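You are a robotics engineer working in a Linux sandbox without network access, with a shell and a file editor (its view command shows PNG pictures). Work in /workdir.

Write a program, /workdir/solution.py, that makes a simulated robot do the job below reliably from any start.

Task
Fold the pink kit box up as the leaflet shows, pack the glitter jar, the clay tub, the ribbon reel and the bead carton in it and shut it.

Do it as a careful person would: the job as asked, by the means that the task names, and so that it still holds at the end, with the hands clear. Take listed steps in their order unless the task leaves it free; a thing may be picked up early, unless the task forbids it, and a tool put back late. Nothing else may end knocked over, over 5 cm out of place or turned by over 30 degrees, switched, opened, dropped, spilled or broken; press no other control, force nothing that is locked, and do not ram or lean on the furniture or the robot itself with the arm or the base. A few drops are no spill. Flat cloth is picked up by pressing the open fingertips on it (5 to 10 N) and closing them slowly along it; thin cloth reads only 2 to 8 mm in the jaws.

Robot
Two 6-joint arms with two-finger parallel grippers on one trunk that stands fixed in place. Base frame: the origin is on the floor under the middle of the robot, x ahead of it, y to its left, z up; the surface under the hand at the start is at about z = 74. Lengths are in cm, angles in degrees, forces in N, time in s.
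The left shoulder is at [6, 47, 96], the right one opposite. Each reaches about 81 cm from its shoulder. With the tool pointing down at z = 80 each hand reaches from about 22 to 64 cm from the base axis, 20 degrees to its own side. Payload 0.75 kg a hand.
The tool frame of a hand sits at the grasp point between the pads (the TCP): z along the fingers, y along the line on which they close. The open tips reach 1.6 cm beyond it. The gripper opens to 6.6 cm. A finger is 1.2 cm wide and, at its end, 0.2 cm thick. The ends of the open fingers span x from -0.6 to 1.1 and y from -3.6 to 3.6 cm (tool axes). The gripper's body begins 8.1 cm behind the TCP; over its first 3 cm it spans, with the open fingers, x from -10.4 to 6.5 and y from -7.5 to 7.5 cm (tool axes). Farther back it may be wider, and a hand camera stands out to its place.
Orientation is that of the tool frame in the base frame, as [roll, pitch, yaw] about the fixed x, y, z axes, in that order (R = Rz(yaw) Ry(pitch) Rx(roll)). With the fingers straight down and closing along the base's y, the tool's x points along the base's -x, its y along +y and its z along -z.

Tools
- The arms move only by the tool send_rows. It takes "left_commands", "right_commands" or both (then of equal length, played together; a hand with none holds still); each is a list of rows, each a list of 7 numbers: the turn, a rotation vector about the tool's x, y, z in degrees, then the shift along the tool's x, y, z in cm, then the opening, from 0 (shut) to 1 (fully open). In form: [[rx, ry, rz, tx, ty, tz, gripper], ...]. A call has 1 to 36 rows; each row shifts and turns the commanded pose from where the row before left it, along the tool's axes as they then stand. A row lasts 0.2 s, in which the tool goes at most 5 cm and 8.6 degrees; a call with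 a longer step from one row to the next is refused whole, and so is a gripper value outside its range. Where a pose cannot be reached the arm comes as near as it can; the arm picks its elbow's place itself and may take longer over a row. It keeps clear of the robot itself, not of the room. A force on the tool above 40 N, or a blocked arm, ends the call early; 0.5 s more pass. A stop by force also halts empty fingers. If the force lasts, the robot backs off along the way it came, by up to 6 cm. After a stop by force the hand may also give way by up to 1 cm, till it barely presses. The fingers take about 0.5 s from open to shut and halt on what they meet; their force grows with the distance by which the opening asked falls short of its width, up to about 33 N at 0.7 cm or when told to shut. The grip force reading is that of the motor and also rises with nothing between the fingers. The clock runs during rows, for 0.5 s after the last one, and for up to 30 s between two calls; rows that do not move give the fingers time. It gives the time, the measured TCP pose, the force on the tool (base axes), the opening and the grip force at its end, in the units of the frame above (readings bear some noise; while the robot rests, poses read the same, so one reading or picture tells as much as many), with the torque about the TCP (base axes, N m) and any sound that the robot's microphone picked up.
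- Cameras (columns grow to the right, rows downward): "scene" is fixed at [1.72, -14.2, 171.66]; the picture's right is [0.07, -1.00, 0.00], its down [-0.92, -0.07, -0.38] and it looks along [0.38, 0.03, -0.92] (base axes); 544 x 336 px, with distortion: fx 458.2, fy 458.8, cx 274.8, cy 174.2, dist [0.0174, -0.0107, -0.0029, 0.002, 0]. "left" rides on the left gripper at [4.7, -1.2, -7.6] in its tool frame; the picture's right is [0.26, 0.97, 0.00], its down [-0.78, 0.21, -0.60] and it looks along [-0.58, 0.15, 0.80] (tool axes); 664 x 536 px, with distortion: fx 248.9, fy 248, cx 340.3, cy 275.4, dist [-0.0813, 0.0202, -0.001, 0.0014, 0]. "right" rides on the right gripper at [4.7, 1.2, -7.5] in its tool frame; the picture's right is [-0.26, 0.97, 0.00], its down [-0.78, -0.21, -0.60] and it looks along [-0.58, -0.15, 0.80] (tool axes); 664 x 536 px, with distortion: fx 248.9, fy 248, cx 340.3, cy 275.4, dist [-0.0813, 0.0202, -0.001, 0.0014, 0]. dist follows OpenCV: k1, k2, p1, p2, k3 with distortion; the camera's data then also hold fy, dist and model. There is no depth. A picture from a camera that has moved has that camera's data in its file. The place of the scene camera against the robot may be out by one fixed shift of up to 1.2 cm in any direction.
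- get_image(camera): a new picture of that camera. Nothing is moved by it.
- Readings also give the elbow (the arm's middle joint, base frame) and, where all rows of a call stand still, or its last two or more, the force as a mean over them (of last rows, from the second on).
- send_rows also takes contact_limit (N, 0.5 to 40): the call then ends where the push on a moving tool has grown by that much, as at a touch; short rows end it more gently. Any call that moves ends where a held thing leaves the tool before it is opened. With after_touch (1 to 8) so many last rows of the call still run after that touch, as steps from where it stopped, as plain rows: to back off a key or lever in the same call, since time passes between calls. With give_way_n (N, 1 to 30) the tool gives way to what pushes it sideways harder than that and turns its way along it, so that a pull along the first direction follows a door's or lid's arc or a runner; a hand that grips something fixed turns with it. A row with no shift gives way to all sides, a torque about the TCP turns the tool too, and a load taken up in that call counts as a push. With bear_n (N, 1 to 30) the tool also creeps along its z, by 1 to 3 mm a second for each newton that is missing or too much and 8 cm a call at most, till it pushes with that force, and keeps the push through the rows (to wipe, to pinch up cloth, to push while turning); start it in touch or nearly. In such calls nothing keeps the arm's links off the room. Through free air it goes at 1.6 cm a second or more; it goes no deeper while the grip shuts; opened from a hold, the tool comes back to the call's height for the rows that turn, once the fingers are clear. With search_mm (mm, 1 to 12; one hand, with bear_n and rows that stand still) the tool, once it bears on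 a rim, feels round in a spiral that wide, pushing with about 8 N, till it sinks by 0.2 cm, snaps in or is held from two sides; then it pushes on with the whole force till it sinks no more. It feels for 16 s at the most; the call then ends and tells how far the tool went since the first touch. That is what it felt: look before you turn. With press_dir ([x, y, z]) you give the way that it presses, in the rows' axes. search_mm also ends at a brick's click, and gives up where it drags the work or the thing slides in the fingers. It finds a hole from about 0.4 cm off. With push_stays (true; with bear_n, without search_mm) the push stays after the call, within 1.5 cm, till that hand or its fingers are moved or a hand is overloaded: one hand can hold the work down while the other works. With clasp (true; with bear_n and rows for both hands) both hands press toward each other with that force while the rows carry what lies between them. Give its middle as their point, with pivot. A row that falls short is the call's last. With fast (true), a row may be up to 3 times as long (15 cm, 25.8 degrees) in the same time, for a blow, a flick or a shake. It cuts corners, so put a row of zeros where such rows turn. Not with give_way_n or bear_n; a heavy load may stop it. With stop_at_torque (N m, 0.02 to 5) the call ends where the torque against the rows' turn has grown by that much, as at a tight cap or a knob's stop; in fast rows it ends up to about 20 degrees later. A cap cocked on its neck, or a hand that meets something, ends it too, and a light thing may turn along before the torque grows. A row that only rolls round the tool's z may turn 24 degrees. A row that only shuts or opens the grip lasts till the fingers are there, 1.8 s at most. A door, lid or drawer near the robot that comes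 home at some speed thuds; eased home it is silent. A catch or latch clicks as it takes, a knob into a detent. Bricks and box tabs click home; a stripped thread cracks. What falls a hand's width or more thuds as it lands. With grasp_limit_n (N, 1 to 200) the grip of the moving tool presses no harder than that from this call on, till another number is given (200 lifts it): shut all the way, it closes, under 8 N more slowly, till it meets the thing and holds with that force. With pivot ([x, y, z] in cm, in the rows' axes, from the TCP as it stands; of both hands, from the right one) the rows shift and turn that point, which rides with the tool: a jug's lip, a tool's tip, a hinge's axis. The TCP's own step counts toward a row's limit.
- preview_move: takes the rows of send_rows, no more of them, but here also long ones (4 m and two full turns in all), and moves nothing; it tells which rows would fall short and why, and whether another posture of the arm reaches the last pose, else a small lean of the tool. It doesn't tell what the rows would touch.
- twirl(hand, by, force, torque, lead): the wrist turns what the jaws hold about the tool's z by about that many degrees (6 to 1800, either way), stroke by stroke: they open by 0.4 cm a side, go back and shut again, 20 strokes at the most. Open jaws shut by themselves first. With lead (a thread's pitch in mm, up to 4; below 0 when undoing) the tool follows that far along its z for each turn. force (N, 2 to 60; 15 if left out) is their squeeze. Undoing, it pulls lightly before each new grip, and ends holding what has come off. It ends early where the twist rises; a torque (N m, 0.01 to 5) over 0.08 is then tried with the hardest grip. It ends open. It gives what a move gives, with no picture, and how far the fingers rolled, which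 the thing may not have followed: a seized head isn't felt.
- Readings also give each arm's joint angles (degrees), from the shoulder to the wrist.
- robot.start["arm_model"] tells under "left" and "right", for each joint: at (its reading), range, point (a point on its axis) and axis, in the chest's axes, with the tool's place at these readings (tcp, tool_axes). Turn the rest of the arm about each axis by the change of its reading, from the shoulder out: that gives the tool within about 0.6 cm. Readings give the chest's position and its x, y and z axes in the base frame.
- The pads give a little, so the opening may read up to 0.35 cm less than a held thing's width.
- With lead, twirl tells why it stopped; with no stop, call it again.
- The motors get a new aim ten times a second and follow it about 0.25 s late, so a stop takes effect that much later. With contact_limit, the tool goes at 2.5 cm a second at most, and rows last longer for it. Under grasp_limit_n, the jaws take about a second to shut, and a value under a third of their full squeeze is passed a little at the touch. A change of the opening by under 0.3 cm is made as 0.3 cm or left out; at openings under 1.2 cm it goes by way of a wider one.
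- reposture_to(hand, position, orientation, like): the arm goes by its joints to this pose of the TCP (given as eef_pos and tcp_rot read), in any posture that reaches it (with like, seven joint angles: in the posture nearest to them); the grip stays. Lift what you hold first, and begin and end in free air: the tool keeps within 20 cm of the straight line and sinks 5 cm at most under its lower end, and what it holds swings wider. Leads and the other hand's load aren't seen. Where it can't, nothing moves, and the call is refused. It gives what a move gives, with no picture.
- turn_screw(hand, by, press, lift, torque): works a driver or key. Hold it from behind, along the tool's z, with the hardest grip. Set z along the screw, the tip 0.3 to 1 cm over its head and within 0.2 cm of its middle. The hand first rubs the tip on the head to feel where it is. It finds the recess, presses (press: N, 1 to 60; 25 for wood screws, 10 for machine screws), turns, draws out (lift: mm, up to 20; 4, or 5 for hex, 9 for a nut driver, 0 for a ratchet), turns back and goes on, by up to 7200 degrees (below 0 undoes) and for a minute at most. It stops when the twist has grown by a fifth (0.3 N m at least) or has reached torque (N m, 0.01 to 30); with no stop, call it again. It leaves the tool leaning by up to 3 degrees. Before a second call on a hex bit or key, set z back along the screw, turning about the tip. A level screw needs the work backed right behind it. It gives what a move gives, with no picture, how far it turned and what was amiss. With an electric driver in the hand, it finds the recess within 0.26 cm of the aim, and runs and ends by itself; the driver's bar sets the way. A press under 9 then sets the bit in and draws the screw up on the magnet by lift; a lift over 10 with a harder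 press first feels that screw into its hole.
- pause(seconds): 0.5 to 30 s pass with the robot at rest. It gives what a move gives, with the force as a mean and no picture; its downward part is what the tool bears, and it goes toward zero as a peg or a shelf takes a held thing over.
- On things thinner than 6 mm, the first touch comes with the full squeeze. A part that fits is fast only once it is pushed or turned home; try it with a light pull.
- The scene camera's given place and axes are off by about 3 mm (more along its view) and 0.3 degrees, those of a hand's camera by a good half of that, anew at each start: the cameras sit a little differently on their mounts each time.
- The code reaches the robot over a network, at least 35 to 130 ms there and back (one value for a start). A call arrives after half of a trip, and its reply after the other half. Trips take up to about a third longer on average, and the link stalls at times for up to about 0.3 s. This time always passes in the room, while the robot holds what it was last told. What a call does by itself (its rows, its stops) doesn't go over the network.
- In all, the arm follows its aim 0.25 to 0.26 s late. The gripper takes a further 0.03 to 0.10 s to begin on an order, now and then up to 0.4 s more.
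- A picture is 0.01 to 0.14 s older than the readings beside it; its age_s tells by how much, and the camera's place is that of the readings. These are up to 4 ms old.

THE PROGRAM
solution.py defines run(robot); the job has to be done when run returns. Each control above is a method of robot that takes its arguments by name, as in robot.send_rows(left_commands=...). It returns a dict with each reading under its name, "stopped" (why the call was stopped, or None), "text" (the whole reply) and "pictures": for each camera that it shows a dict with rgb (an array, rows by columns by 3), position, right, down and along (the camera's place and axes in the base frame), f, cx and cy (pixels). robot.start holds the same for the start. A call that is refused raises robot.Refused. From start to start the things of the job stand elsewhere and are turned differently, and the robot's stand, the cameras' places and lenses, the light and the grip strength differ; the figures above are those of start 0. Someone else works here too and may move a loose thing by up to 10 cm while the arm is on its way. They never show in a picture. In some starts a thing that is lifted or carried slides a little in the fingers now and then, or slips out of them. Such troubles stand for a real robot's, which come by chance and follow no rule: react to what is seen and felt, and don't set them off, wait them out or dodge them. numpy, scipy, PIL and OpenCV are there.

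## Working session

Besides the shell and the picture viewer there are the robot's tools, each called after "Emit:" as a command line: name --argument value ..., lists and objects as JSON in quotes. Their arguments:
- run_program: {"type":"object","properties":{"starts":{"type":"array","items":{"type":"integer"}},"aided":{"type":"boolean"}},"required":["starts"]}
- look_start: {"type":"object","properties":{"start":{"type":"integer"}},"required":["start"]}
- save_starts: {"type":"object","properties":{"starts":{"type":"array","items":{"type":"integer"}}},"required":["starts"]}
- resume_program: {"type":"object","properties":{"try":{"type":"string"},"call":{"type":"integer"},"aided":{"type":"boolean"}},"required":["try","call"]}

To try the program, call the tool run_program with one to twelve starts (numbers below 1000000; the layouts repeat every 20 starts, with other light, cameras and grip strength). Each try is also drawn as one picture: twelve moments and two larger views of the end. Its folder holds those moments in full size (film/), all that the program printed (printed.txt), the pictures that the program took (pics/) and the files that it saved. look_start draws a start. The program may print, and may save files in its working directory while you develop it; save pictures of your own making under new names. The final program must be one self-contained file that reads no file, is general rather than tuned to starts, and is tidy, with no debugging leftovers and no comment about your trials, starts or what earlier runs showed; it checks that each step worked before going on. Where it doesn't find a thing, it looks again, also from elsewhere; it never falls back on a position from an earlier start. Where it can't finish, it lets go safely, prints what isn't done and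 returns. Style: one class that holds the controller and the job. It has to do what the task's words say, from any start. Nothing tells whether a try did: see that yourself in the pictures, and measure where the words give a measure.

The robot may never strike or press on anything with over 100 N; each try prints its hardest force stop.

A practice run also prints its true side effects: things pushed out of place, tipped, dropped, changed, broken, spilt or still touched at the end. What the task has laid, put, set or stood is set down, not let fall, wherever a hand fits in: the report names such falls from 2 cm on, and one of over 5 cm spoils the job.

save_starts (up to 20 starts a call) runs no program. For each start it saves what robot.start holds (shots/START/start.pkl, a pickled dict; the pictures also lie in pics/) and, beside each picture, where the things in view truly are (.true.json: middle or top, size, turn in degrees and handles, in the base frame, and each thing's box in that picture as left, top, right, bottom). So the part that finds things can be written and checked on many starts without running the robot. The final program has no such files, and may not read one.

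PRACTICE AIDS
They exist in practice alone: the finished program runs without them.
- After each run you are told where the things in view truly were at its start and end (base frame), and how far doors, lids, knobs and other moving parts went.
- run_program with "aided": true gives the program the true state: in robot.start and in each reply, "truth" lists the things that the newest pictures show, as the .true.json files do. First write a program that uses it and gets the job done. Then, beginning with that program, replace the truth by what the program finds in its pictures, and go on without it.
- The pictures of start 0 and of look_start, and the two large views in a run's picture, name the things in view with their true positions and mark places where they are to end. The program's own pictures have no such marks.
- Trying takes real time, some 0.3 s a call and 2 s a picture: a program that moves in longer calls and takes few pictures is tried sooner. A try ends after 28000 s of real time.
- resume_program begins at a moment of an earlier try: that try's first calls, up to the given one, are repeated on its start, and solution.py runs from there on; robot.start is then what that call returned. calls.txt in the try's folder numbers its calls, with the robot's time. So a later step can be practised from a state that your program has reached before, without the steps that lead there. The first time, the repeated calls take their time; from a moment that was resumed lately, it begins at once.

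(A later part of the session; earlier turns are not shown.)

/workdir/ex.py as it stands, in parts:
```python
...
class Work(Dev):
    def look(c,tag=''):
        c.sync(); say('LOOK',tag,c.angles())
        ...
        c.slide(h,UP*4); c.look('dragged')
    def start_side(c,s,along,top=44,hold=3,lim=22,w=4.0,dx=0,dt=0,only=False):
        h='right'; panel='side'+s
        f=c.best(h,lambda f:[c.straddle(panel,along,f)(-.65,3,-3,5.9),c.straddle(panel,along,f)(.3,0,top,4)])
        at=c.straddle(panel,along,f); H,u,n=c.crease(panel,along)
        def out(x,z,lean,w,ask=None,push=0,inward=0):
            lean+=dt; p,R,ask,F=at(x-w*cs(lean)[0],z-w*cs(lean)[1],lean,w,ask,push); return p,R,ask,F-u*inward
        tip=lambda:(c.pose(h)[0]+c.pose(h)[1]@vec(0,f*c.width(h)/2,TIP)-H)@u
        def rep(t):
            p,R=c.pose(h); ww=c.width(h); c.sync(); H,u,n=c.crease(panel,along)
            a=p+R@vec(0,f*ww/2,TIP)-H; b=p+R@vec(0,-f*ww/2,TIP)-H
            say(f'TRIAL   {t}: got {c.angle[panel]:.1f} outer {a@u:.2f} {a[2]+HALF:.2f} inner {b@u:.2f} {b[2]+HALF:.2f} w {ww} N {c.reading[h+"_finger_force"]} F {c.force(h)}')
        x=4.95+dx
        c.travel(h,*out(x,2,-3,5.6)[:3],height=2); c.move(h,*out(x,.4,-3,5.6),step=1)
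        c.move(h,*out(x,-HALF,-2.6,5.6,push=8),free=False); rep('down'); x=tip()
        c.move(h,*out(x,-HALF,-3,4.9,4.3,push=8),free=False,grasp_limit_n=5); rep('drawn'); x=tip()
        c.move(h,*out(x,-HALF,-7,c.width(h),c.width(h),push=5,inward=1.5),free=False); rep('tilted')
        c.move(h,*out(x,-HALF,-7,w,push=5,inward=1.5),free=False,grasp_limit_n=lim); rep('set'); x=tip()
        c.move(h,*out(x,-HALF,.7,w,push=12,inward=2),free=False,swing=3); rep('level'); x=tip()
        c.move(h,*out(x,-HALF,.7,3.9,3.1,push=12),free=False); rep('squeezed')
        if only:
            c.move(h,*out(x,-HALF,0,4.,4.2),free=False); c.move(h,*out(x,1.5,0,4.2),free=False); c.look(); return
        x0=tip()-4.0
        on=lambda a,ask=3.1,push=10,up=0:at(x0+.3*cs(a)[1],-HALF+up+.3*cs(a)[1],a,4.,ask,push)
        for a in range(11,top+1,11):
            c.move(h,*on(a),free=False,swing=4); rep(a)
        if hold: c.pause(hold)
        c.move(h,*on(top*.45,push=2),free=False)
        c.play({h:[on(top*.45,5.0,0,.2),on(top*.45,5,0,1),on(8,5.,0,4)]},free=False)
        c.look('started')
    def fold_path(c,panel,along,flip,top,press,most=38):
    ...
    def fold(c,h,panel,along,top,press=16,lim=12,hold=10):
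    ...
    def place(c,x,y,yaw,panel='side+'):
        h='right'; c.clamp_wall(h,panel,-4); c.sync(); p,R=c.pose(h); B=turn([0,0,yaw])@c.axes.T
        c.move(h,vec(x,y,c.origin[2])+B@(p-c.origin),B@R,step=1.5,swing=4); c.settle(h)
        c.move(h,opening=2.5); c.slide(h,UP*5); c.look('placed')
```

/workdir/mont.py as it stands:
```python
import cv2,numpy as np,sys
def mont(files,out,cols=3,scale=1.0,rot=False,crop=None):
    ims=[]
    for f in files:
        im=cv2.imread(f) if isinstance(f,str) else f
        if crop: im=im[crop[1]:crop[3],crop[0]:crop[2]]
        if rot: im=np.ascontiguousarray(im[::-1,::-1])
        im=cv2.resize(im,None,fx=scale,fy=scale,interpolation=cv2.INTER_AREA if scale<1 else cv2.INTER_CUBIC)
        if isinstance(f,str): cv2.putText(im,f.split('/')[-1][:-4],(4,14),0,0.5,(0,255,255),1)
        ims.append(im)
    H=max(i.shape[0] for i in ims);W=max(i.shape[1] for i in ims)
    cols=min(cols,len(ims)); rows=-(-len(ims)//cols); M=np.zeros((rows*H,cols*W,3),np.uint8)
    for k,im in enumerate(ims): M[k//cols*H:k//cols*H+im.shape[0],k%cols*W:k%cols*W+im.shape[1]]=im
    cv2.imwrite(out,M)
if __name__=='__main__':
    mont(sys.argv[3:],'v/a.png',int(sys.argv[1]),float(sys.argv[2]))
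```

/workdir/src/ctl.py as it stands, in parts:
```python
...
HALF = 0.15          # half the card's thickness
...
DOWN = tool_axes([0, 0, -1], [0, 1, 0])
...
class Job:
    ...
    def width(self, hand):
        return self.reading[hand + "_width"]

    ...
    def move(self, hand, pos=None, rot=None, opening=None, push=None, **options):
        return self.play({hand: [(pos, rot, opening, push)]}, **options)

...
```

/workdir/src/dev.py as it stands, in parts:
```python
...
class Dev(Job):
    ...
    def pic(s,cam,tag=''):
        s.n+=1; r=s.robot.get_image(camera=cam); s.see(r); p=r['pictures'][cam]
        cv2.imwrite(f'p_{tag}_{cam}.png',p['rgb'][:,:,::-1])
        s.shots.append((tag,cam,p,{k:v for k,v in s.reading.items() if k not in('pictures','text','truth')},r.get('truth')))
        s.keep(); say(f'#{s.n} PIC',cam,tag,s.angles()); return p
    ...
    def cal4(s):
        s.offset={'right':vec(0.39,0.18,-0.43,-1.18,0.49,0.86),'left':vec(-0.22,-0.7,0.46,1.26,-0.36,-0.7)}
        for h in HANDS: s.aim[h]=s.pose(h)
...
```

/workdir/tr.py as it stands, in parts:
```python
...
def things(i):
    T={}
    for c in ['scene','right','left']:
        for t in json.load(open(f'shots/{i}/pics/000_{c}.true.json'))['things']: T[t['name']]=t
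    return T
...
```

View /workdir/start0/pics/000_scene.png

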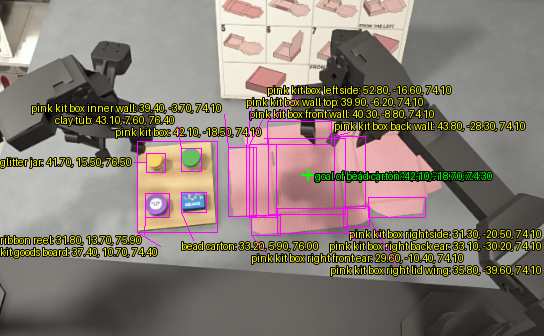

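```bash
cd /workdir && ls v pics runs && cat ex_old.py && python3 -c "
import tr
T=tr.things(4)
for k,v in T.items(): print(k,v)
"
```

```text
pics:

runs:
002_start0
003_start4
004_start15
004_start2
004_start4
005_start4
006_start4
007_start4
008_start4
009_start4
010_start4
011_start4
012_start4
013_start4
014_start4
015_start4
016_start4
017_start4
018_start4
019_start4
020_start4
021_start4
022_start4
023_start4
024_start4

v:
a.png
cal_15_left.pkl
cal_15_right.pkl
cal_2_left.pkl
cal_2_right.pkl
cal_4_left.pkl
cal_4_right.pkl
mosaic.png
scenes0.png
scenes1.png
def torques(c,h):
    q=c.joints(h); jac=c.forward(h,q,True)[2]
    return np.degrees(jac[:3]).T@c.force(h)/100+jac[3:].T@np.array(c.reading[h+'_ft_torque'])
def pinch(c,h,edge,out,L,lim,amax,press=12,a0=-3,swing=5,inset=6.0,flip=1,tag='',short=0.5,lift=0.,most=30,side=0):
    # lift: height of the contact above the hinge
    o,B=c.true_box(); u=B@vec(*out,0); ax=np.cross(u,UP); e=o+B@vec(*edge,0)
    base=e-u*inset; d=inset-L
    def at(z,ang,w):
        R=turn(ax*ang)@turn(u*side)@tool_axes(-UP,u*flip)
        return base+UP*z+R@vec(0,flip*w/2,-TIP),R,w
    P=[0,0,-press]
    c.move(h,*at(5,a0,6.6)); c.move(h,*at(.8,a0,6.6),step=1)
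    c.move(h,*at(.3,a0,6.6),push=P,free=False,step=.3)
    c.move(h,*at(.3,a0,inset)[:2],inset-short,push=P,free=False,grasp_limit_n=lim,step=.1)
    w0=c.width(h); res=[]
    for lo,hi in zip([0]+amax[:-1],amax):
        st=[]
        for th in np.arange(lo+swing,hi+.1,swing):
            t=np.radians(th); x,z=d+L*np.cos(t)-lift*np.sin(t),L*np.sin(t)+lift*np.cos(t)
            w=np.sqrt(x*x+z*z-lift**2); ang=np.degrees(np.arctan2(z-.3,x)-np.arctan2(lift,w))
            if ang>most: ang=most; w=x*np.cos(np.radians(most))+(z-.3)*np.sin(np.radians(most))
            st.append((*at(.3,ang,w)[:2],w-short,P))
        c.play({h:st},free=False,swing=8)
        res.append((c.angles().split('|')[0],c.width(h),c.reading[h+'_finger_force'],float(c.force(h)[2])))
    p,R=c.aim[h]
    c.play({h:[(p+UP*0.8+u*.3,R,c.grip[h]),(p+UP*1.0+u*.3,R,6.6),(p+UP*5+u*2,tool_axes(-UP,u*flip))]},free=False)
    say('TRIAL',tag,lim,press,short,'w0',w0,res,'after',c.angles())
def pin(c,h,xy,along,opening=5.,press=18):
    o,B=c.true_box(); z=B@unit(along); R=tool_axes(z,np.cross(z,UP)); tip=o+B@vec(*xy,.3)
    c.move(h,tip-z*TIP+[0,0,7],R,opening); c.move(h,tip-z*TIP+[0,0,1.2],step=1.5)
    c.move(h,tip-z*TIP+[0,0,.4],push=[0,0,-press],step=.3,free=False)
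def unpin(c,h):
    c.move(h,c.aim[h][0]+UP*7,free=False)
def quick(c,h,edge,out,L,lim,top,press=12,a0=-3,swing=8,inset=6.2,flip=1,tag='',short=0.5,side=0,hold=0,**kw):
    o,B=c.true_box(); u=B@vec(*out,0); ax=np.cross(u,UP); e=o+B@vec(*edge,0)
    base=e-u*inset; d=inset-L
    def at(z,ang,w):
        R=turn(ax*ang)@turn(u*side)@tool_axes(-UP,u*flip)
        return base+UP*z+R@vec(0,flip*w/2,-TIP),R,w
    P=[0,0,-press]
    c.move(h,*at(4,a0,6.6)); c.move(h,*at(.8,a0,6.6),step=1)
    c.move(h,*at(.3,a0,6.6),push=P,free=False,step=.3)
    c.move(h,*at(.3,a0,inset)[:2],inset-short,push=P,free=False,grasp_limit_n=lim,step=.1)
    w0=c.width(h); st=[]
    for th in np.arange(swing,top+.1,swing):
        t=np.radians(th); x,z=d+L*np.cos(t),L*np.sin(t); w=np.hypot(x,z); ang=np.degrees(np.arctan2(z-.3,x))
        st.append((*at(.3,ang,w)[:2],w-short,P))
    c.play({h:st},free=False,swing=8.4,**kw)
    res=(c.angles().split('|')[0],c.width(h),round(w,2),c.reading[h+'_finger_force'],float(c.force(h)[2]))
    p,R=c.aim[h]
    c.play({h:[(p+UP*0.8+u*.3,R,c.grip[h]),(p+UP*1.0+u*.3,R,6.6),(p+UP*5+u*2,tool_axes(-UP,u*flip))]},free=False)
    say('TRIAL',tag,lim,press,short,'w0',w0,res,'after',c.angles())
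def sweep(c,h,key,hinge,out,L,tops,flip,w=4.5,side=0):
    first=True
    for top in tops:
        top,hold=top if type(top)==tuple else (top,0)
        o,B=c.true_box(); a0=c.T[key]['now']; u=B@vec(*out,0); H=o+B@vec(*hinge,0)
        R=turn(u*side)@tool_axes(-UP,u*flip)
        def at(x,z): return H+u*x+UP*z+R@vec(0,flip*w/2,-TIP)
        def arc(a):
            t=np.radians(a); e=np.interp(a,[20,90],[1.5,1.0])
            return at(L*np.cos(t)+.15*np.sin(t),max(.3,.15+L*np.sin(t)-e)) if a<=90 else at((L-1)*np.cos(t)+.15*np.sin(t),.15+(L-1)*np.sin(t)-.15*np.cos(t))
        if first:
            first=False
            c.move(h,arc(a0)+u*.8+UP*6,R,w); c.move(h,arc(a0)+u*.8,step=1.5)
        c.play({h:[(arc(a),None,None,-2*u*np.sin(np.radians(a))+2*UP*np.cos(np.radians(a))) for a in list(np.arange(a0,top,12))+[top]]},free=False)
        if hold: c.reading=c.robot.pause(seconds=hold); c.note_move({h:0})
        a1=c.T[key]['now']; tq=torques(c,h)[0]/(c.pose(h)[0][1]+47)*100; c.pic('left' if h=='right' else 'right',f'{SHORT[key]}{top}')
        lo=max(20,a1*.6-18)
        c.play({h:[(arc(a),) for a in np.arange(top,lo,-15)]+[(arc(lo)+u*.5,)]},free=False)
        say('TRIAL',key,top,hold,a1,'Fx',round(tq,1),c.angles())
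    c.move(h,c.aim[h][0]+UP*8)
def slow(c,h,edge,out,L,lim,ths,key,press=12,a0=-3,inset=6.2,flip=1,tag='',short=0.5,side=0,inward=0):
    o,B=c.true_box(); u=B@vec(*out,0); ax=np.cross(u,UP); e=o+B@vec(*edge,0)
    base=e-u*inset; d=inset-L
    def at(z,ang,w):
        R=turn(ax*ang)@turn(u*side)@tool_axes(-UP,u*flip)
        return base+UP*z+R@vec(0,flip*w/2,-TIP),R,w
    P=[0,0,-press]
    def rep(th):
        p,R=c.pose(h); w=c.width(h); o,B=c.true_box(); H=o+B@vec(*edge,0)-u*L
        a=p+R@vec(0,flip*w/2,TIP)-H; b=p+R@vec(0,-flip*w/2,TIP)-H; t=c.T[key]['now']
        say(f'TRIAL  cmd {th} got {t:.1f} edge z {L*np.sin(np.radians(t)):.2f} tip {a@u:.2f} {a[2]:.2f} slip {a[2]-L*np.sin(np.radians(t)):.2f} inner {b@u:.2f} {b[2]:.2f} w {w} N {c.reading[h+"_finger_force"]} Fz {c.force(h)[2]} t {c.reading["clock"]}')
    c.move(h,*at(4,a0,6.6)); c.move(h,*at(.8,a0,6.6),step=1)
    c.move(h,*at(.3,a0,6.6),push=P,free=False,step=.3)
    P=P-u*inward
    c.move(h,*at(.3,a0,inset)[:2],inset-short,push=P,free=False,grasp_limit_n=lim,step=.1); rep(0)
    for th in ths:
        t=np.radians(th); x,z=d+L*np.cos(t),L*np.sin(t); w=np.hypot(x,z); ang=np.degrees(np.arctan2(z-.3,x))
        c.move(h,*at(.3,ang,w)[:2],inset-short,P,free=False); rep(th)
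        if th>8 and c.T[key]['now']<2: break
    p,R=c.aim[h]
    c.play({h:[(p+UP*0.8+u*.3,R,c.grip[h]),(p+UP*1.0+u*.3,R,6.6),(p+UP*5+u*2,tool_axes(-UP,u*flip))]},free=False)
    say('TRIAL',tag,lim,press,short,'after',c.angles())
def trial(c,key,edge,out,L,flip,lim=10,press=25,a0=-3,inset=6.2,short=1.0,ths=(6,12,18),hold=0,lim2=None,tag='',side=0,sink=0):
    h='right'; o,B=c.true_box(); u=B@vec(*out,0); ax=np.cross(u,UP); e=o+B@vec(*edge,0); base=e-u*inset
    d=inset-L
    def at(z,ang,w):
        R=turn(ax*ang)@turn(u*side)@tool_axes(-UP,u*flip)
        return base+UP*z+R@vec(0,flip*w/2,-TIP),R,w
    P=vec(0,0,-press); log=[]
    def rep(t):
        p,R=c.pose(h); w=c.width(h); o,B=c.true_box(); H=o+B@vec(*edge,0)-u*L
        a=p+R@vec(0,flip*w/2,TIP)-H; b=p+R@vec(0,-flip*w/2,TIP)-H; th=c.T[key]['now']
        say(f'TRIAL   {t}: got {th:.1f} edge z {L*np.sin(np.radians(th)):.2f} outer {a@u:.2f} {a[2]:.2f} inner {b@u:.2f} {b[2]:.2f} w {w} N {c.reading[h+"_finger_force"]} Fz {c.force(h)[2]} ear {c.T[key.replace("side","back ear")]["now"]}')
    c.move(h,*at(4,a0,6.6)); c.move(h,*at(.8,a0,6.6),step=1)
    c.move(h,*at(.3,a0-sink,6.6),push=P,free=False,step=.3); rep('down')
    c.move(h,*at(.3,a0-sink,inset)[:2],inset-short,push=P,free=False,grasp_limit_n=lim,step=.1); rep('shut')
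    w0=c.width(h); kw={}
    if lim2: kw=dict(grasp_limit_n=lim2)
    for th in ths:
        t=np.radians(th); x,z=d+L*np.cos(t),L*np.sin(t); w=np.hypot(x,z); ang=np.degrees(np.arctan2(z-.3,x))
        c.move(h,*at(.3,ang,w)[:2],inset-short,P,free=False,swing=3,**kw); rep(th); kw={}
        if th>8 and c.T[key]['now']<2: break
    else:
        if hold: c.reading=c.robot.pause(seconds=hold); c.note_move({h:0}); rep('held')
    p,R=c.aim[h]
    c.play({h:[(p+UP*0.8+u*.3,R,c.grip[h]),(p+UP*1.0+u*.3,R,6.6),(p+UP*5+u*1,tool_axes(-UP,u*flip))]},free=False)
    say('TRIAL',tag,'set',c.T[key]['now'],c.angles())
    return c.T[key]['now']
pink kit box {'name': 'pink kit box', 'centre': [35.5, -13.9, 74.1], 'size': [17.3, 15.3, 0.3], 'yaw': -180.0, 'tilt': 0, 'foot_top_z': [74.0, 74.3], 'box': [23, -11, 196, 190]}
glitter jar {'name': 'glitter jar', 'centre': [39.1, 19.3, 76.5], 'size': [3.4, 3.4, 3.3], 'yaw': -94.0, 'tilt': 0, 'foot_top_z': [74.9, 78.2], 'box': [343, 186, 366, 216]}
pink kit box inside {'name': 'pink kit box inside', 'top': [35.5, -14.1, 74.3], 'size': [14.6, 11.6], 'yaw': -180.0}
clay tub {'name': 'clay tub', 'centre': [38.5, 11.3, 76.4], 'size': [4.4, 4.4, 3.1], 'yaw': -94.0, 'tilt': 0, 'foot_top_z': [74.9, 78.0], 'box': [285, 165, 318, 201]}
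ribbon reel {'name': 'ribbon reel', 'centre': [29.1, 20.0, 75.9], 'size': [4.7, 4.7, 2.1], 'yaw': -94.0, 'tilt': 0, 'foot_top_z': [74.9, 77.0], 'box': [363, 109, 401, 151]}
bead carton {'name': 'bead carton', 'centre': [28.5, 12.1, 76.0], 'size': [5.0, 3.6, 2.2], 'yaw': -94.0, 'tilt': 0, 'foot_top_z': [74.9, 77.1], 'box': [299, 82, 347, 130]}
kit goods board {'name': 'kit goods board', 'centre': [33.8, 15.7, 74.4], 'size': [17.0, 20.0, 0.9], 'yaw': -94.0, 'tilt': 0, 'foot_top_z': [74.0, 74.9], 'box': [268, 47, 430, 233]}
pink kit box right side {'name': 'pink kit box right side', 'centre': [24.6, -14.0, 74.1], 'moves': 'turns', 'axis': [-0.01, 1.0, 0.0], 'pivot': [26.8, -13.9, 74.1], 'now': 0.0, 'shut_open': [90.0, 0.0], 'box': [26, -11, 180, 46]}
pink kit box right front ear {'name': 'pink kit box right front ear', 'centre': [24.5, -3.8, 74.1], 'handles': [[24.9, -1.5, 74.1]], 'moves': 'turns', 'axis': [1.0, 0.01, 0.0], 'pivot': [24.5, -6.6, 74.1], 'now': -0.0, 'shut_open': [90.0, 0.0], 'box': [171, -3, 229, 60]}
pink kit box front wall {'name': 'pink kit box front wall', 'centre': [35.4, -4.0, 74.1], 'moves': 'turns', 'axis': [1.0, 0.01, 0.0], 'pivot': [35.4, -6.2, 74.1], 'now': -0.0, 'shut_open': [90.0, 0.0], 'box': [174, 46, 224, 195]}
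pink kit box inner wall {'name': 'pink kit box inner wall', 'centre': [35.4, 1.2, 74.1], 'handles': [[35.4, 2.6, 74.1]], 'moves': 'turns', 'axis': [1.0, 0.01, 0.0], 'pivot': [35.4, -1.0, 74.1], 'now': 0.0, 'shut_open': [90.0, 0.0], 'box': [219, 61, 260, 195]}
pink kit box wall top {'name': 'pink kit box wall top', 'centre': [35.4, -1.4, 74.1], 'moves': 'turns', 'axis': [1.0, 0.01, 0.0], 'pivot': [35.4, -1.7, 74.1], 'now': -0.0, 'shut_open': [90.0, 0.0], 'box': [213, 61, 226, 193]}
pink kit box right back ear {'name': 'pink kit box right back ear', 'centre': [24.6, -23.8, 74.1], 'handles': [[25.1, -25.7, 74.1]], 'moves': 'turns', 'axis': [-1.0, -0.01, 0.0], 'pivot': [24.5, -21.3, 74.1], 'now': 0.0, 'shut_open': [90.0, 0.0]}
pink kit box back wall {'name': 'pink kit box back wall', 'centre': [35.5, -23.8, 74.1], 'moves': 'turns', 'axis': [-1.0, -0.01, 0.0], 'pivot': [35.5, -21.5, 74.1], 'now': -0.0, 'shut_open': [90.0, 0.0], 'box': [-25, -20, 89, 163]}
pink kit box left side {'name': 'pink kit box left side', 'centre': [46.4, -13.8, 74.1], 'moves': 'turns', 'axis': [0.01, -1.0, 0.0], 'pivot': [44.1, -13.8, 74.1], 'now': 0.0, 'shut_open': [90.0, 0.0], 'box': [90, 160, 189, 202]}
pink kit box left front ear {'name': 'pink kit box left front ear', 'centre': [46.3, -3.6, 74.1], 'handles': [[45.4, -1.4, 74.1]], 'moves': 'turns', 'axis': [1.0, 0.01, 0.0], 'pivot': [46.4, -6.5, 74.1], 'now': -0.0, 'shut_open': [90.0, 0.0], 'box': [187, 186, 223, 198]}
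```

View /workdir/v/mosaic.png

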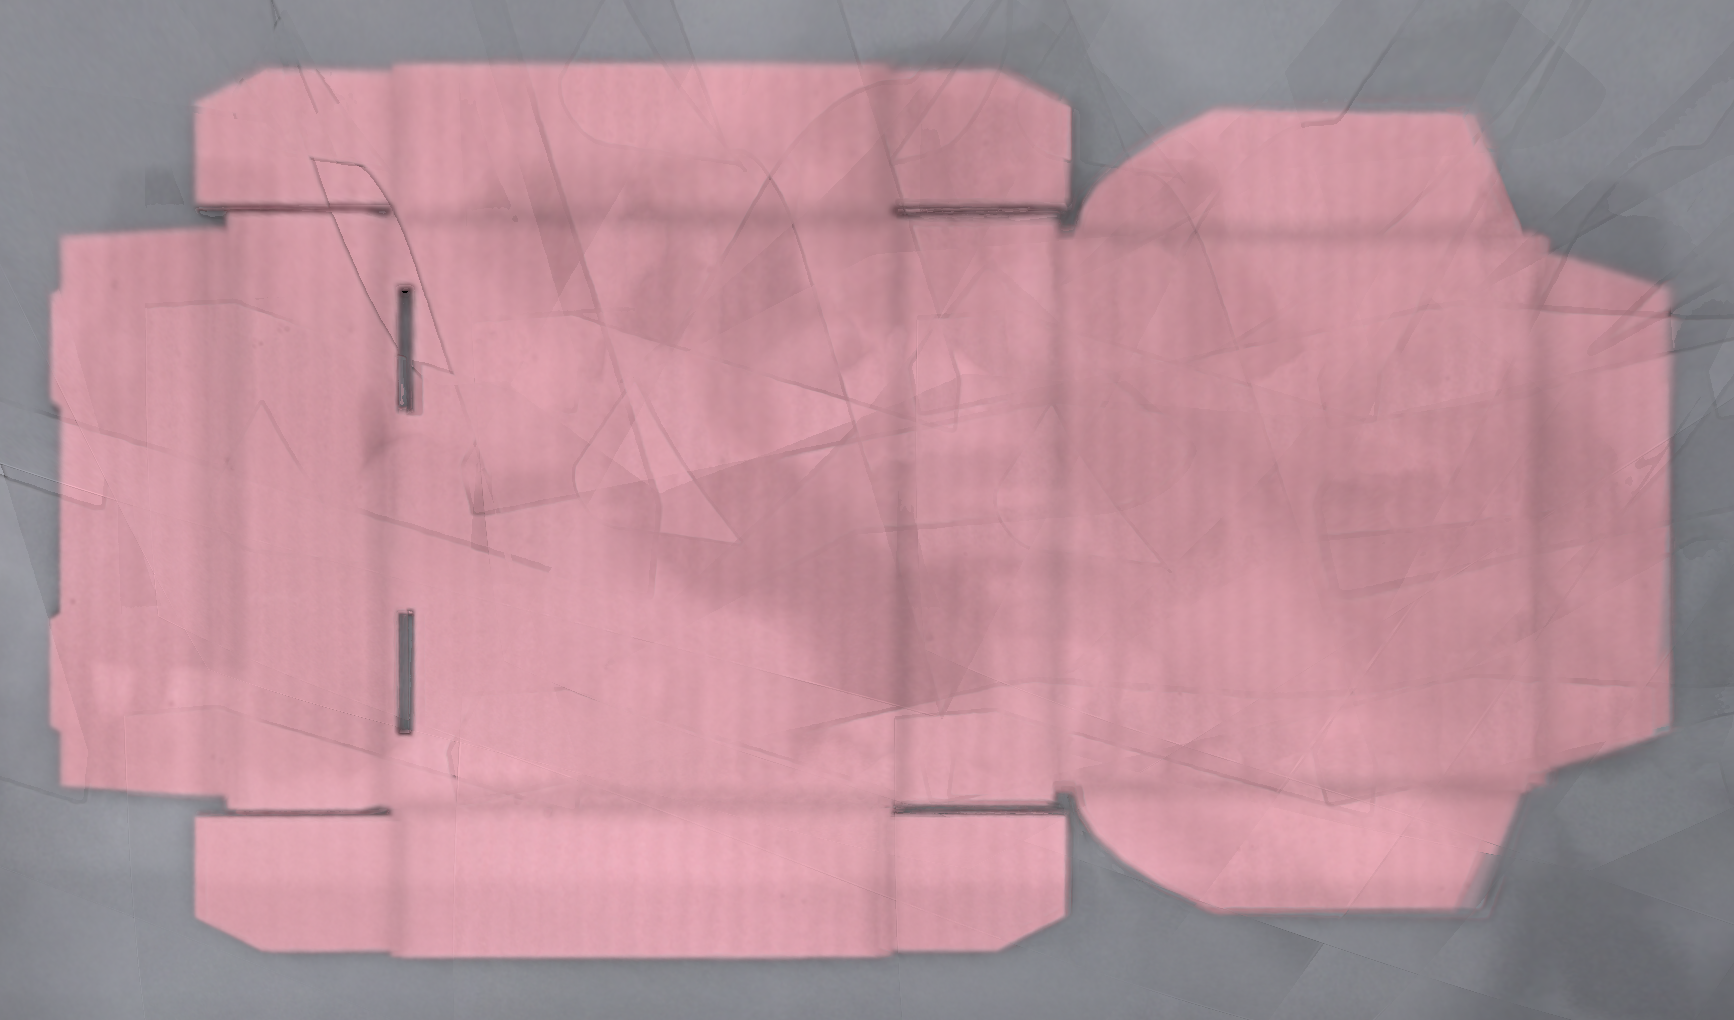

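```bash
cd /workdir && ls runs/002* runs/003* runs/024* runs/003*/pics | head -100; cat geo.py
```

```text
runs/002_start0:
calls.txt
film
film.png
pics
printed.txt
solution.py

runs/003_start4:
calls.txt
film
film.png
log.pkl
pics
printed.txt
solution.py

runs/003_start4/pics:
000_left.json
000_left.png
000_right.json
000_right.png
000_scene.json
000_scene.png
004_scene.json
004_scene.png
006_right.json
006_right.png
009_right.json
009_right.png
011_right.json
011_right.png
013_right.json
013_right.png
015_right.json
015_right.png
018_right.json
018_right.png
020_right.json
020_right.png
022_right.json
022_right.png
025_right.json
025_right.png
027_right.json
027_right.png
029_right.json
029_right.png
092_right.json
092_right.png

runs/024_start4:
calls.txt
film
film.png
log.txt
moves.pkl
p_s_scene.png
pics
printed.txt
shots.pkl
solution.py
states.pkl
import numpy as np,cv2,pickle
from scipy.spatial.transform import Rotation as Rot
def cam(p):
    K=np.array([[p['f'],0,p['cx']],[0,p['fy'],p['cy']],[0,0,1]]); R=np.c_[p['right'],p['down'],p['along']]
    U,_,V=np.linalg.svd(R); return K,np.array(p['dist'],float),U@V,np.array(p['position'],float)
def proj(p,P,R=None,t=None):
    K,D,R0,t0=cam(p); R=R0 if R is None else R; t=t0 if t is None else t
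    X=(np.array(P,float).reshape(-1,3)-t)@R; x=X[:,:2]/X[:,2:]; r2=(x**2).sum(1)
    k1,k2,p1,p2,k3=D; f=1+k1*r2+k2*r2**2+k3*r2**3
    u=x[:,0]*f+2*p1*x[:,0]*x[:,1]+p2*(r2+2*x[:,0]**2); v=x[:,1]*f+p1*(r2+2*x[:,1]**2)+2*p2*x[:,0]*x[:,1]
    return np.c_[u*K[0,0]+K[0,2],v*K[1,1]+K[1,2]]
def rect(p,o,B,xr,yr,s,z=0.3,R=None,t=None):
    # image: columns = -y, rows = -x
    ys=np.arange(yr[1],yr[0],-1/s); xs=np.arange(xr[1],xr[0],-1/s); Y,X=np.meshgrid(ys,xs)
    P=np.c_[X.ravel(),Y.ravel(),np.full(X.size,z)]@B.T+o
    uv=proj(p,P,R,t).astype(np.float32)
    return cv2.remap(p['rgb'],uv[:,0].reshape(X.shape),uv[:,1].reshape(X.shape),cv2.INTER_CUBIC)[:,:,::-1].copy()
from scipy.optimize import least_squares
from scipy.ndimage import map_coordinates
HALF=[(0,17.25),(3.1,17.25),(3.1,17.5),(6.5,17.5),(6.5,17.25),(8.2,17.25),(8.2,12.85),(8.5,12.85),(8.5,12.2),None,(8.85,13.0),(12.0,13.0),(13.0,11.2),(13.0,7.35),(13.15,7.35),(13.15,-7.35),(13.0,-7.35),(13.0,-10.6),(11.9,-12.35),(8.85,-12.35),None,(8.2,-12.5),(10.0,-13.3),(11.7,-16.5),(11.7,-24.8),(8.2,-26.1),(8.2,-26.5),(7.6,-26.5),(6.6,-30.1),(0,-30.1)]
def segs(H=HALF):
    S=[]
    for a,b in zip(H[:-1],H[1:]):
        if a and b: S.append((a,b)); S.append(((-b[0],b[1]),(-a[0],a[1])))
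    return np.array(S,float)
def pinkness(rgb):
    f=cv2.GaussianBlur(rgb.astype(np.float32),(0,0),0.7)
    return (f[...,0]-f[...,1]),f.sum(2)/3
def fit(p,o,B,S,R=None,t=None,ranges=(25,14,8,4,3,3),z=0.3):
    K,D,R0,t0=cam(p); R=R0 if R is None else R; t=t0 if t is None else t
    pk,lum=pinkness(p['rgb']); P=[];T=[]
    for a,b in S:
        L=np.linalg.norm(b-a)
        if L<1.2: continue
        for s in np.linspace(0.3/L,1-0.3/L,int(L/0.3)): P.append([*(a+s*(b-a)),z]);T.append([*((b-a)/L),0])
    P=np.array(P)@B.T+o;T=np.array(T)@B.T; N=np.cross([0,0,1],T)
    for rg in ranges:
        Q=P.copy(); Q[((t-P)*N).sum(1)>0,2]-=z
        uv=proj(p,Q,R,t); d=proj(p,Q+.01*T,R,t)-uv; d/=np.linalg.norm(d,axis=1)[:,None]; n=np.c_[-d[:,1],d[:,0]]
        n*=np.sign((n*(proj(p,Q+.01*N,R,t)-uv)).sum(1))[:,None]
        ss=np.arange(-rg-3,rg+3.01,.5); G=uv[:,None]+ss[None,:,None]*n[:,None]
        a=map_coordinates(pk,[G[...,1],G[...,0]],order=1,cval=np.nan); l=map_coordinates(lum,[G[...,1],G[...,0]],order=1,cval=np.nan)
        g=np.nan_to_num(a[:,4:-8]-a[:,8:-4])*(l[:,12:]>70)*(a[:,12:]<15); k=g.argmax(1); i=np.arange(len(k))
        X=(Q-t)@R
        ok=(g[i,k]>14)&(k>0)&(k<g.shape[1]-1)&(X[:,2]>0)&(np.hypot(X[:,0],X[:,1])<1.9*X[:,2])
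        k=np.clip(k,1,g.shape[1]-2); gm,g0,gp=g[i,k-1],g[i,k],g[i,k+1]
        s=ss[6:-6][k]+.25*(gm-gp)/np.minimum(gm-2*g0+gp,-1e-6)
        m=(uv+s[:,None]*n)[ok]
        def res(x): return ((proj(p,Q[ok],R@Rot.from_rotvec(x[:3]).as_matrix(),t+x[3:])-m)*n[ok]).sum(1)
        r=least_squares(lambda x:np.r_[res(x),x[:3]*10,x[3:]*.5],np.zeros(6),loss='cauchy',f_scale=max(.5,rg/6))
        R=R@Rot.from_rotvec(r.x[:3]).as_matrix(); t=t+r.x[3:]
    return R,t,ok.sum(),np.median(abs(res(np.zeros(6))))
```

```bash
cd /workdir && ls runs/002*/pics && cat runs/002*/calls.txt | cut -c1-200 && cat runs/024*/printed.txt | tail -30 | cut -c1-400
```

```text
000_left.json
000_left.png
000_right.json
000_right.png
000_scene.json
000_scene.png
003_right.json
003_right.png
004_scene.json
004_scene.png
006_right.json
006_right.png
008_right.json
008_right.png
010_right.json
010_right.png
013_right.json
013_right.png
015_right.json
015_right.png
017_right.json
017_right.png
020_right.json
020_right.png
022_right.json
022_right.png
026_right.json
026_right.png
028_right.json
028_right.png
030_right.json
030_right.png
034_scene.json
034_scene.png
1 1.9 s send_rows
2 3.2 s send_rows
3 3.3 s get_image
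4 3.5 s get_image
5 5.3 s send_rows
6 5.5 s get_image
7 6.3 s send_rows
8 6.5 s get_image
9 8.3 s send_rows
10 8.4 s get_image
11 9.9 s send_rows
12 10.0 s get_image
13 11.7 s send_rows
14 11.8 s get_image
15 13.2 s send_rows
16 13.4 s get_image
17 15.0 s send_rows
18 15.2 s get_image
19 16.6 s send_rows
20 16.8 s get_image
21 18.6 s send_rows
22 20.7 s send_rows
23 20.8 s get_image
24 22.3 s send_rows
25 22.4 s get_image
26 24.1 s send_rows
27 24.2 s get_image
28 24.4 s preview_move
29 26.6 s send_rows
30 26.9 s get_image
```

View /workdir/v/scenes0.png

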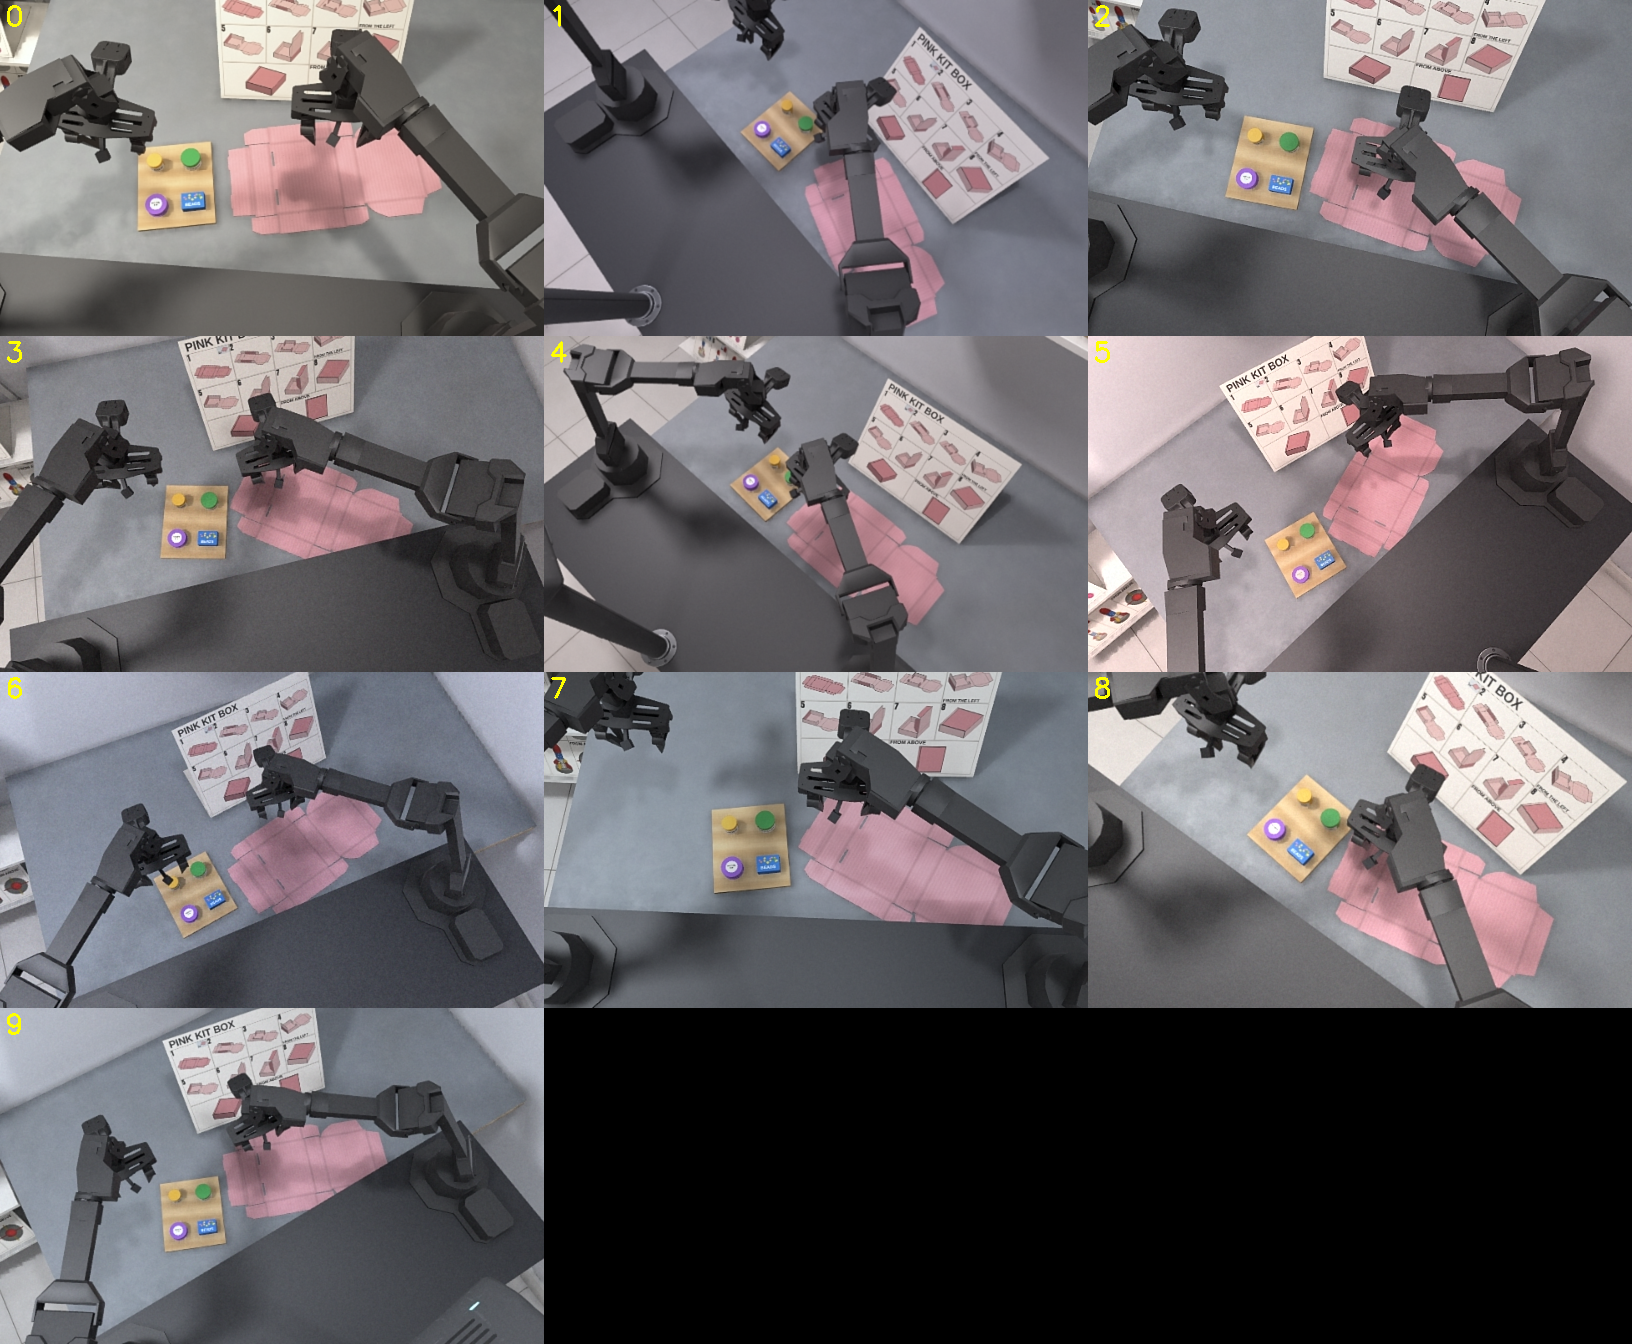

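```bash
cd /workdir && python3 -c "
import cv2,glob
from mont import mont
ims=[]
for f in sorted(glob.glob('runs/002_start0/pics/*right.png'))[-6:]:
    im=cv2.imread(f); cv2.putText(im,f[-13:],(5,24),0,.8,(0,255,255),2); ims.append(im)
mont(ims,'v/a.png',3,0.9)
"
```

```text
(no output)
```

View /workdir/v/a.png

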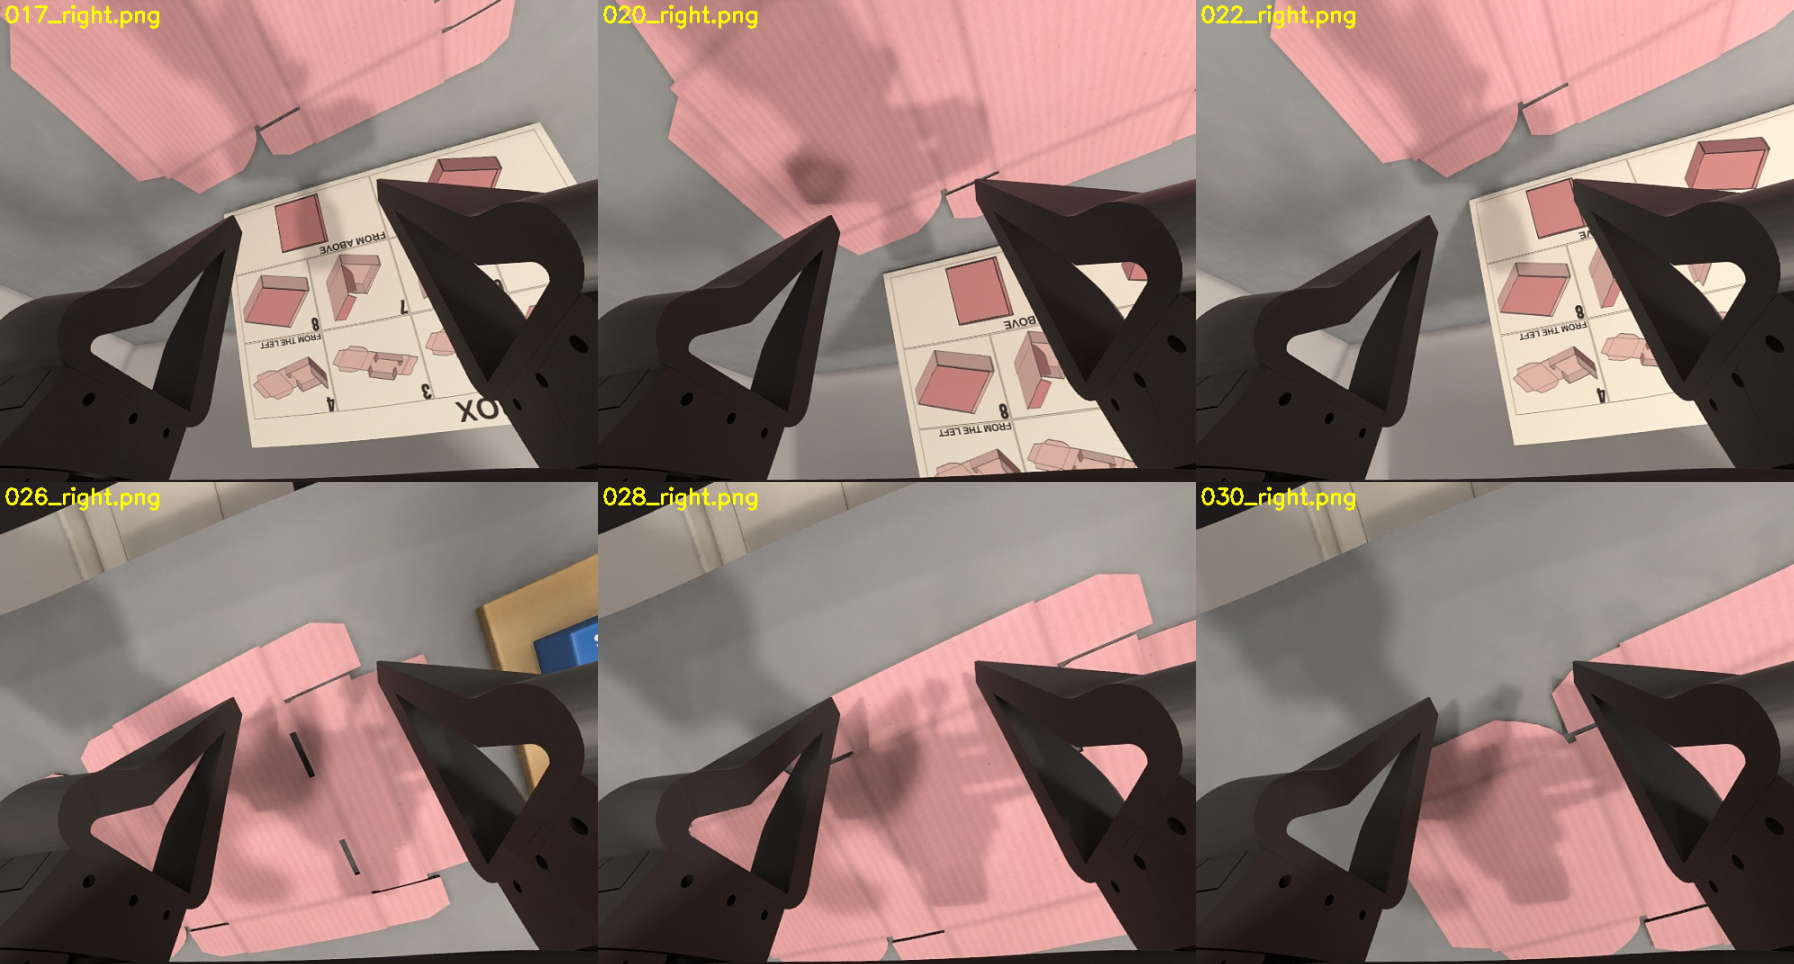

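```bash
cd /workdir && python3 - <<'P'
s=open('ex.py').read()
s=s.replace("lim=22,w=4.0,dx=0","lim=22,w=4.08,dx=0")
s=s.replace("""        if only:
            c.move(h,*out(x,-HALF,0,4.,4.2),free=False); c.move(h,*out(x,1.5,0,4.2),free=False); c.look(); return
""","""        if only or c.width(h)<3.6:
            c.move(h,*out(x,-HALF,0,4.,4.2),free=False); c.move(h,*out(x,1.5,0,4.2),free=False); c.look(); return False
""")
s=s.replace("c.look('started')","c.look('started'); return True")
open('ex.py','w').write(s)
P
cat > e.py <<'E'
def exp(c):
    c.cal4(); c.move('left',[30,25,95],DOWN); c.move('right',[25,-48,100],DOWN); c.pic('scene','s'); c.look()
    for s,al in (('+',-8.8),('-',8.8)):
        for k in range(3):
            if c.start_side(s,al): break
        for k in range(4):
            if c.fold('right','side'+s,0,141): break
        c.pic('right','f'+s)
        if s=='+': c.place(39.5,-14,-10)
E
./mk && python3 dry.py 4 12 2>&1 | tail -5
```

```text
    f=c.best(h,lambda f:[(tip-z*TIP,tool_axes(z,nr*f))]); R=tool_axes(z,nr*f)
  File "/workdir/solution.py", line 364, in best
    if not res: raise Unfinished('no way')
                ^^^^^^^^^^^^^^^^^^^^^^^^^^
Unfinished: no way
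```

Emit:
run_program --starts '[4]' --aided true

```text
start 4: the program ran to its end; ended at 187 s after 117 calls; force stops 1, the hardest at 40 N; side effects: none; picture: runs/025_start4/film.png
truly, at the start (base frame, cm): pink kit box middle [35.5, -13.9, 74.1], turned -180.0 degrees; glitter jar middle [39.1, 19.3, 76.5], turned -94.0 degrees; pink kit box inside top [35.5, -14.1, 74.3], turned -180.0 degrees; clay tub middle [38.5, 11.3, 76.4], turned -94.0 degrees; ribbon reel middle [29.1, 20.0, 75.9], turned -94.0 degrees; bead carton middle [28.5, 12.1, 76.0], turned -94.0 degrees; kit goods board middle [33.8, 15.7, 74.4], turned -94.0 degrees; pink kit box right side middle [24.6, -14.0, 74.1], turned to 0.0 degrees (shut 90.0, open 0.0); pink kit box right front ear middle [24.5, -3.8, 74.1], turned to -0.0 degrees (shut 90.0, open 0.0); pink kit box front wall middle [35.4, -4.0, 74.1], turned to -0.0 degrees (shut 90.0, open 0.0); pink kit box inner wall middle [35.4, 1.2, 74.1], turned to 0.0 degrees (shut 90.0, open 0.0); pink kit box wall top middle [35.4, -1.4, 74.1], turned to -0.0 degrees (shut 90.0, open 0.0); pink kit box right back ear middle [24.6, -23.8, 74.1], turned to 0.0 degrees (shut 90.0, open 0.0); pink kit box back wall middle [35.5, -23.8, 74.1], turned to -0.0 degrees (shut 90.0, open 0.0); pink kit box left side middle [46.4, -13.8, 74.1], turned to 0.0 degrees (shut 90.0, open 0.0); pink kit box left front ear middle [46.3, -3.6, 74.1], turned to -0.0 degrees (shut 90.0, open 0.0)
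truly, at the end (base frame, cm): pink kit box middle [43.9, -13.4, 74.2], turned 167.0 degrees; glitter jar middle [39.1, 19.3, 76.5], turned -94.0 degrees; pink kit box inside top [43.8, -13.6, 74.3], turned 167.0 degrees; clay tub middle [38.5, 11.3, 76.4], turned -94.0 degrees; ribbon reel middle [29.1, 20.0, 75.9], turned -94.0 degrees; bead carton middle [28.5, 12.1, 76.0], turned -94.0 degrees; pink kit box right side middle [34.4, -11.2, 76.1], turned to 61.0 degrees (shut 90.0, open 0.0); pink kit box right back ear middle [32.2, -20.8, 76.1], turned to 0.2 degrees (shut 90.0, open 0.0); pink kit box right front ear middle [36.7, -1.3, 76.1], turned to 0.7 degrees (shut 90.0, open 0.0); pink kit box back wall middle [41.6, -23.1, 74.2], turned to -0.0 degrees (shut 90.0, open 0.0); pink kit box front wall middle [46.1, -3.8, 74.2], turned to 0.2 degrees (shut 90.0, open 0.0); pink kit box wall top middle [46.7, -1.2, 74.2], turned to 0.0 degrees (shut 90.0, open 0.0); pink kit box left side middle [52.8, -15.5, 76.4], turned to 78.5 degrees (shut 90.0, open 0.0); pink kit box inner wall middle [47.3, 1.2, 74.2], turned to 0.0 degrees (shut 90.0, open 0.0); pink kit box left back ear middle [50.6, -25.1, 76.3], turned to -0.9 degrees (shut 90.0, open 0.0); pink kit box left front ear middle [55.0, -5.6, 76.4], turned to 0.8 degrees (shut 90.0, open 0.0)
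truly, parts that move: pink kit box right side turns from 90 (shut) to 0 (open) degrees: 0 at the start, 0 to 109.3 on the way, 61 at the end; pink kit box right front ear turns from 90 (shut) to 0 (open) degrees: -0 at the start, -2.4 to 2 on the way, 0.7 at the end; pink kit box front wall turns from 90 (shut) to 0 (open) degrees: -0 at the start, -0.1 to 0.2 on the way, 0.2 at the end; pink kit box inner wall turns from 90 (shut) to 0 (open) degrees: 0 at the start, 0 to 0 on the way, 0 at the end; pink kit box wall top turns from 90 (shut) to 0 (open) degrees: -0 at the start, -0 to 0.1 on the way, 0 at the end; pink kit box right back ear turns from 90 (shut) to 0 (open) degrees: 0 at the start, 0 to 0.6 on the way, 0.2 at the end; pink kit box back wall turns from 90 (shut) to 0 (open) degrees: -0 at the start, -0.1 to 0.1 on the way, -0 at the end; pink kit box left side turns from 90 (shut) to 0 (open) degrees: 0 at the start, -0.1 to 134.5 on the way, 78.5 at the end
```

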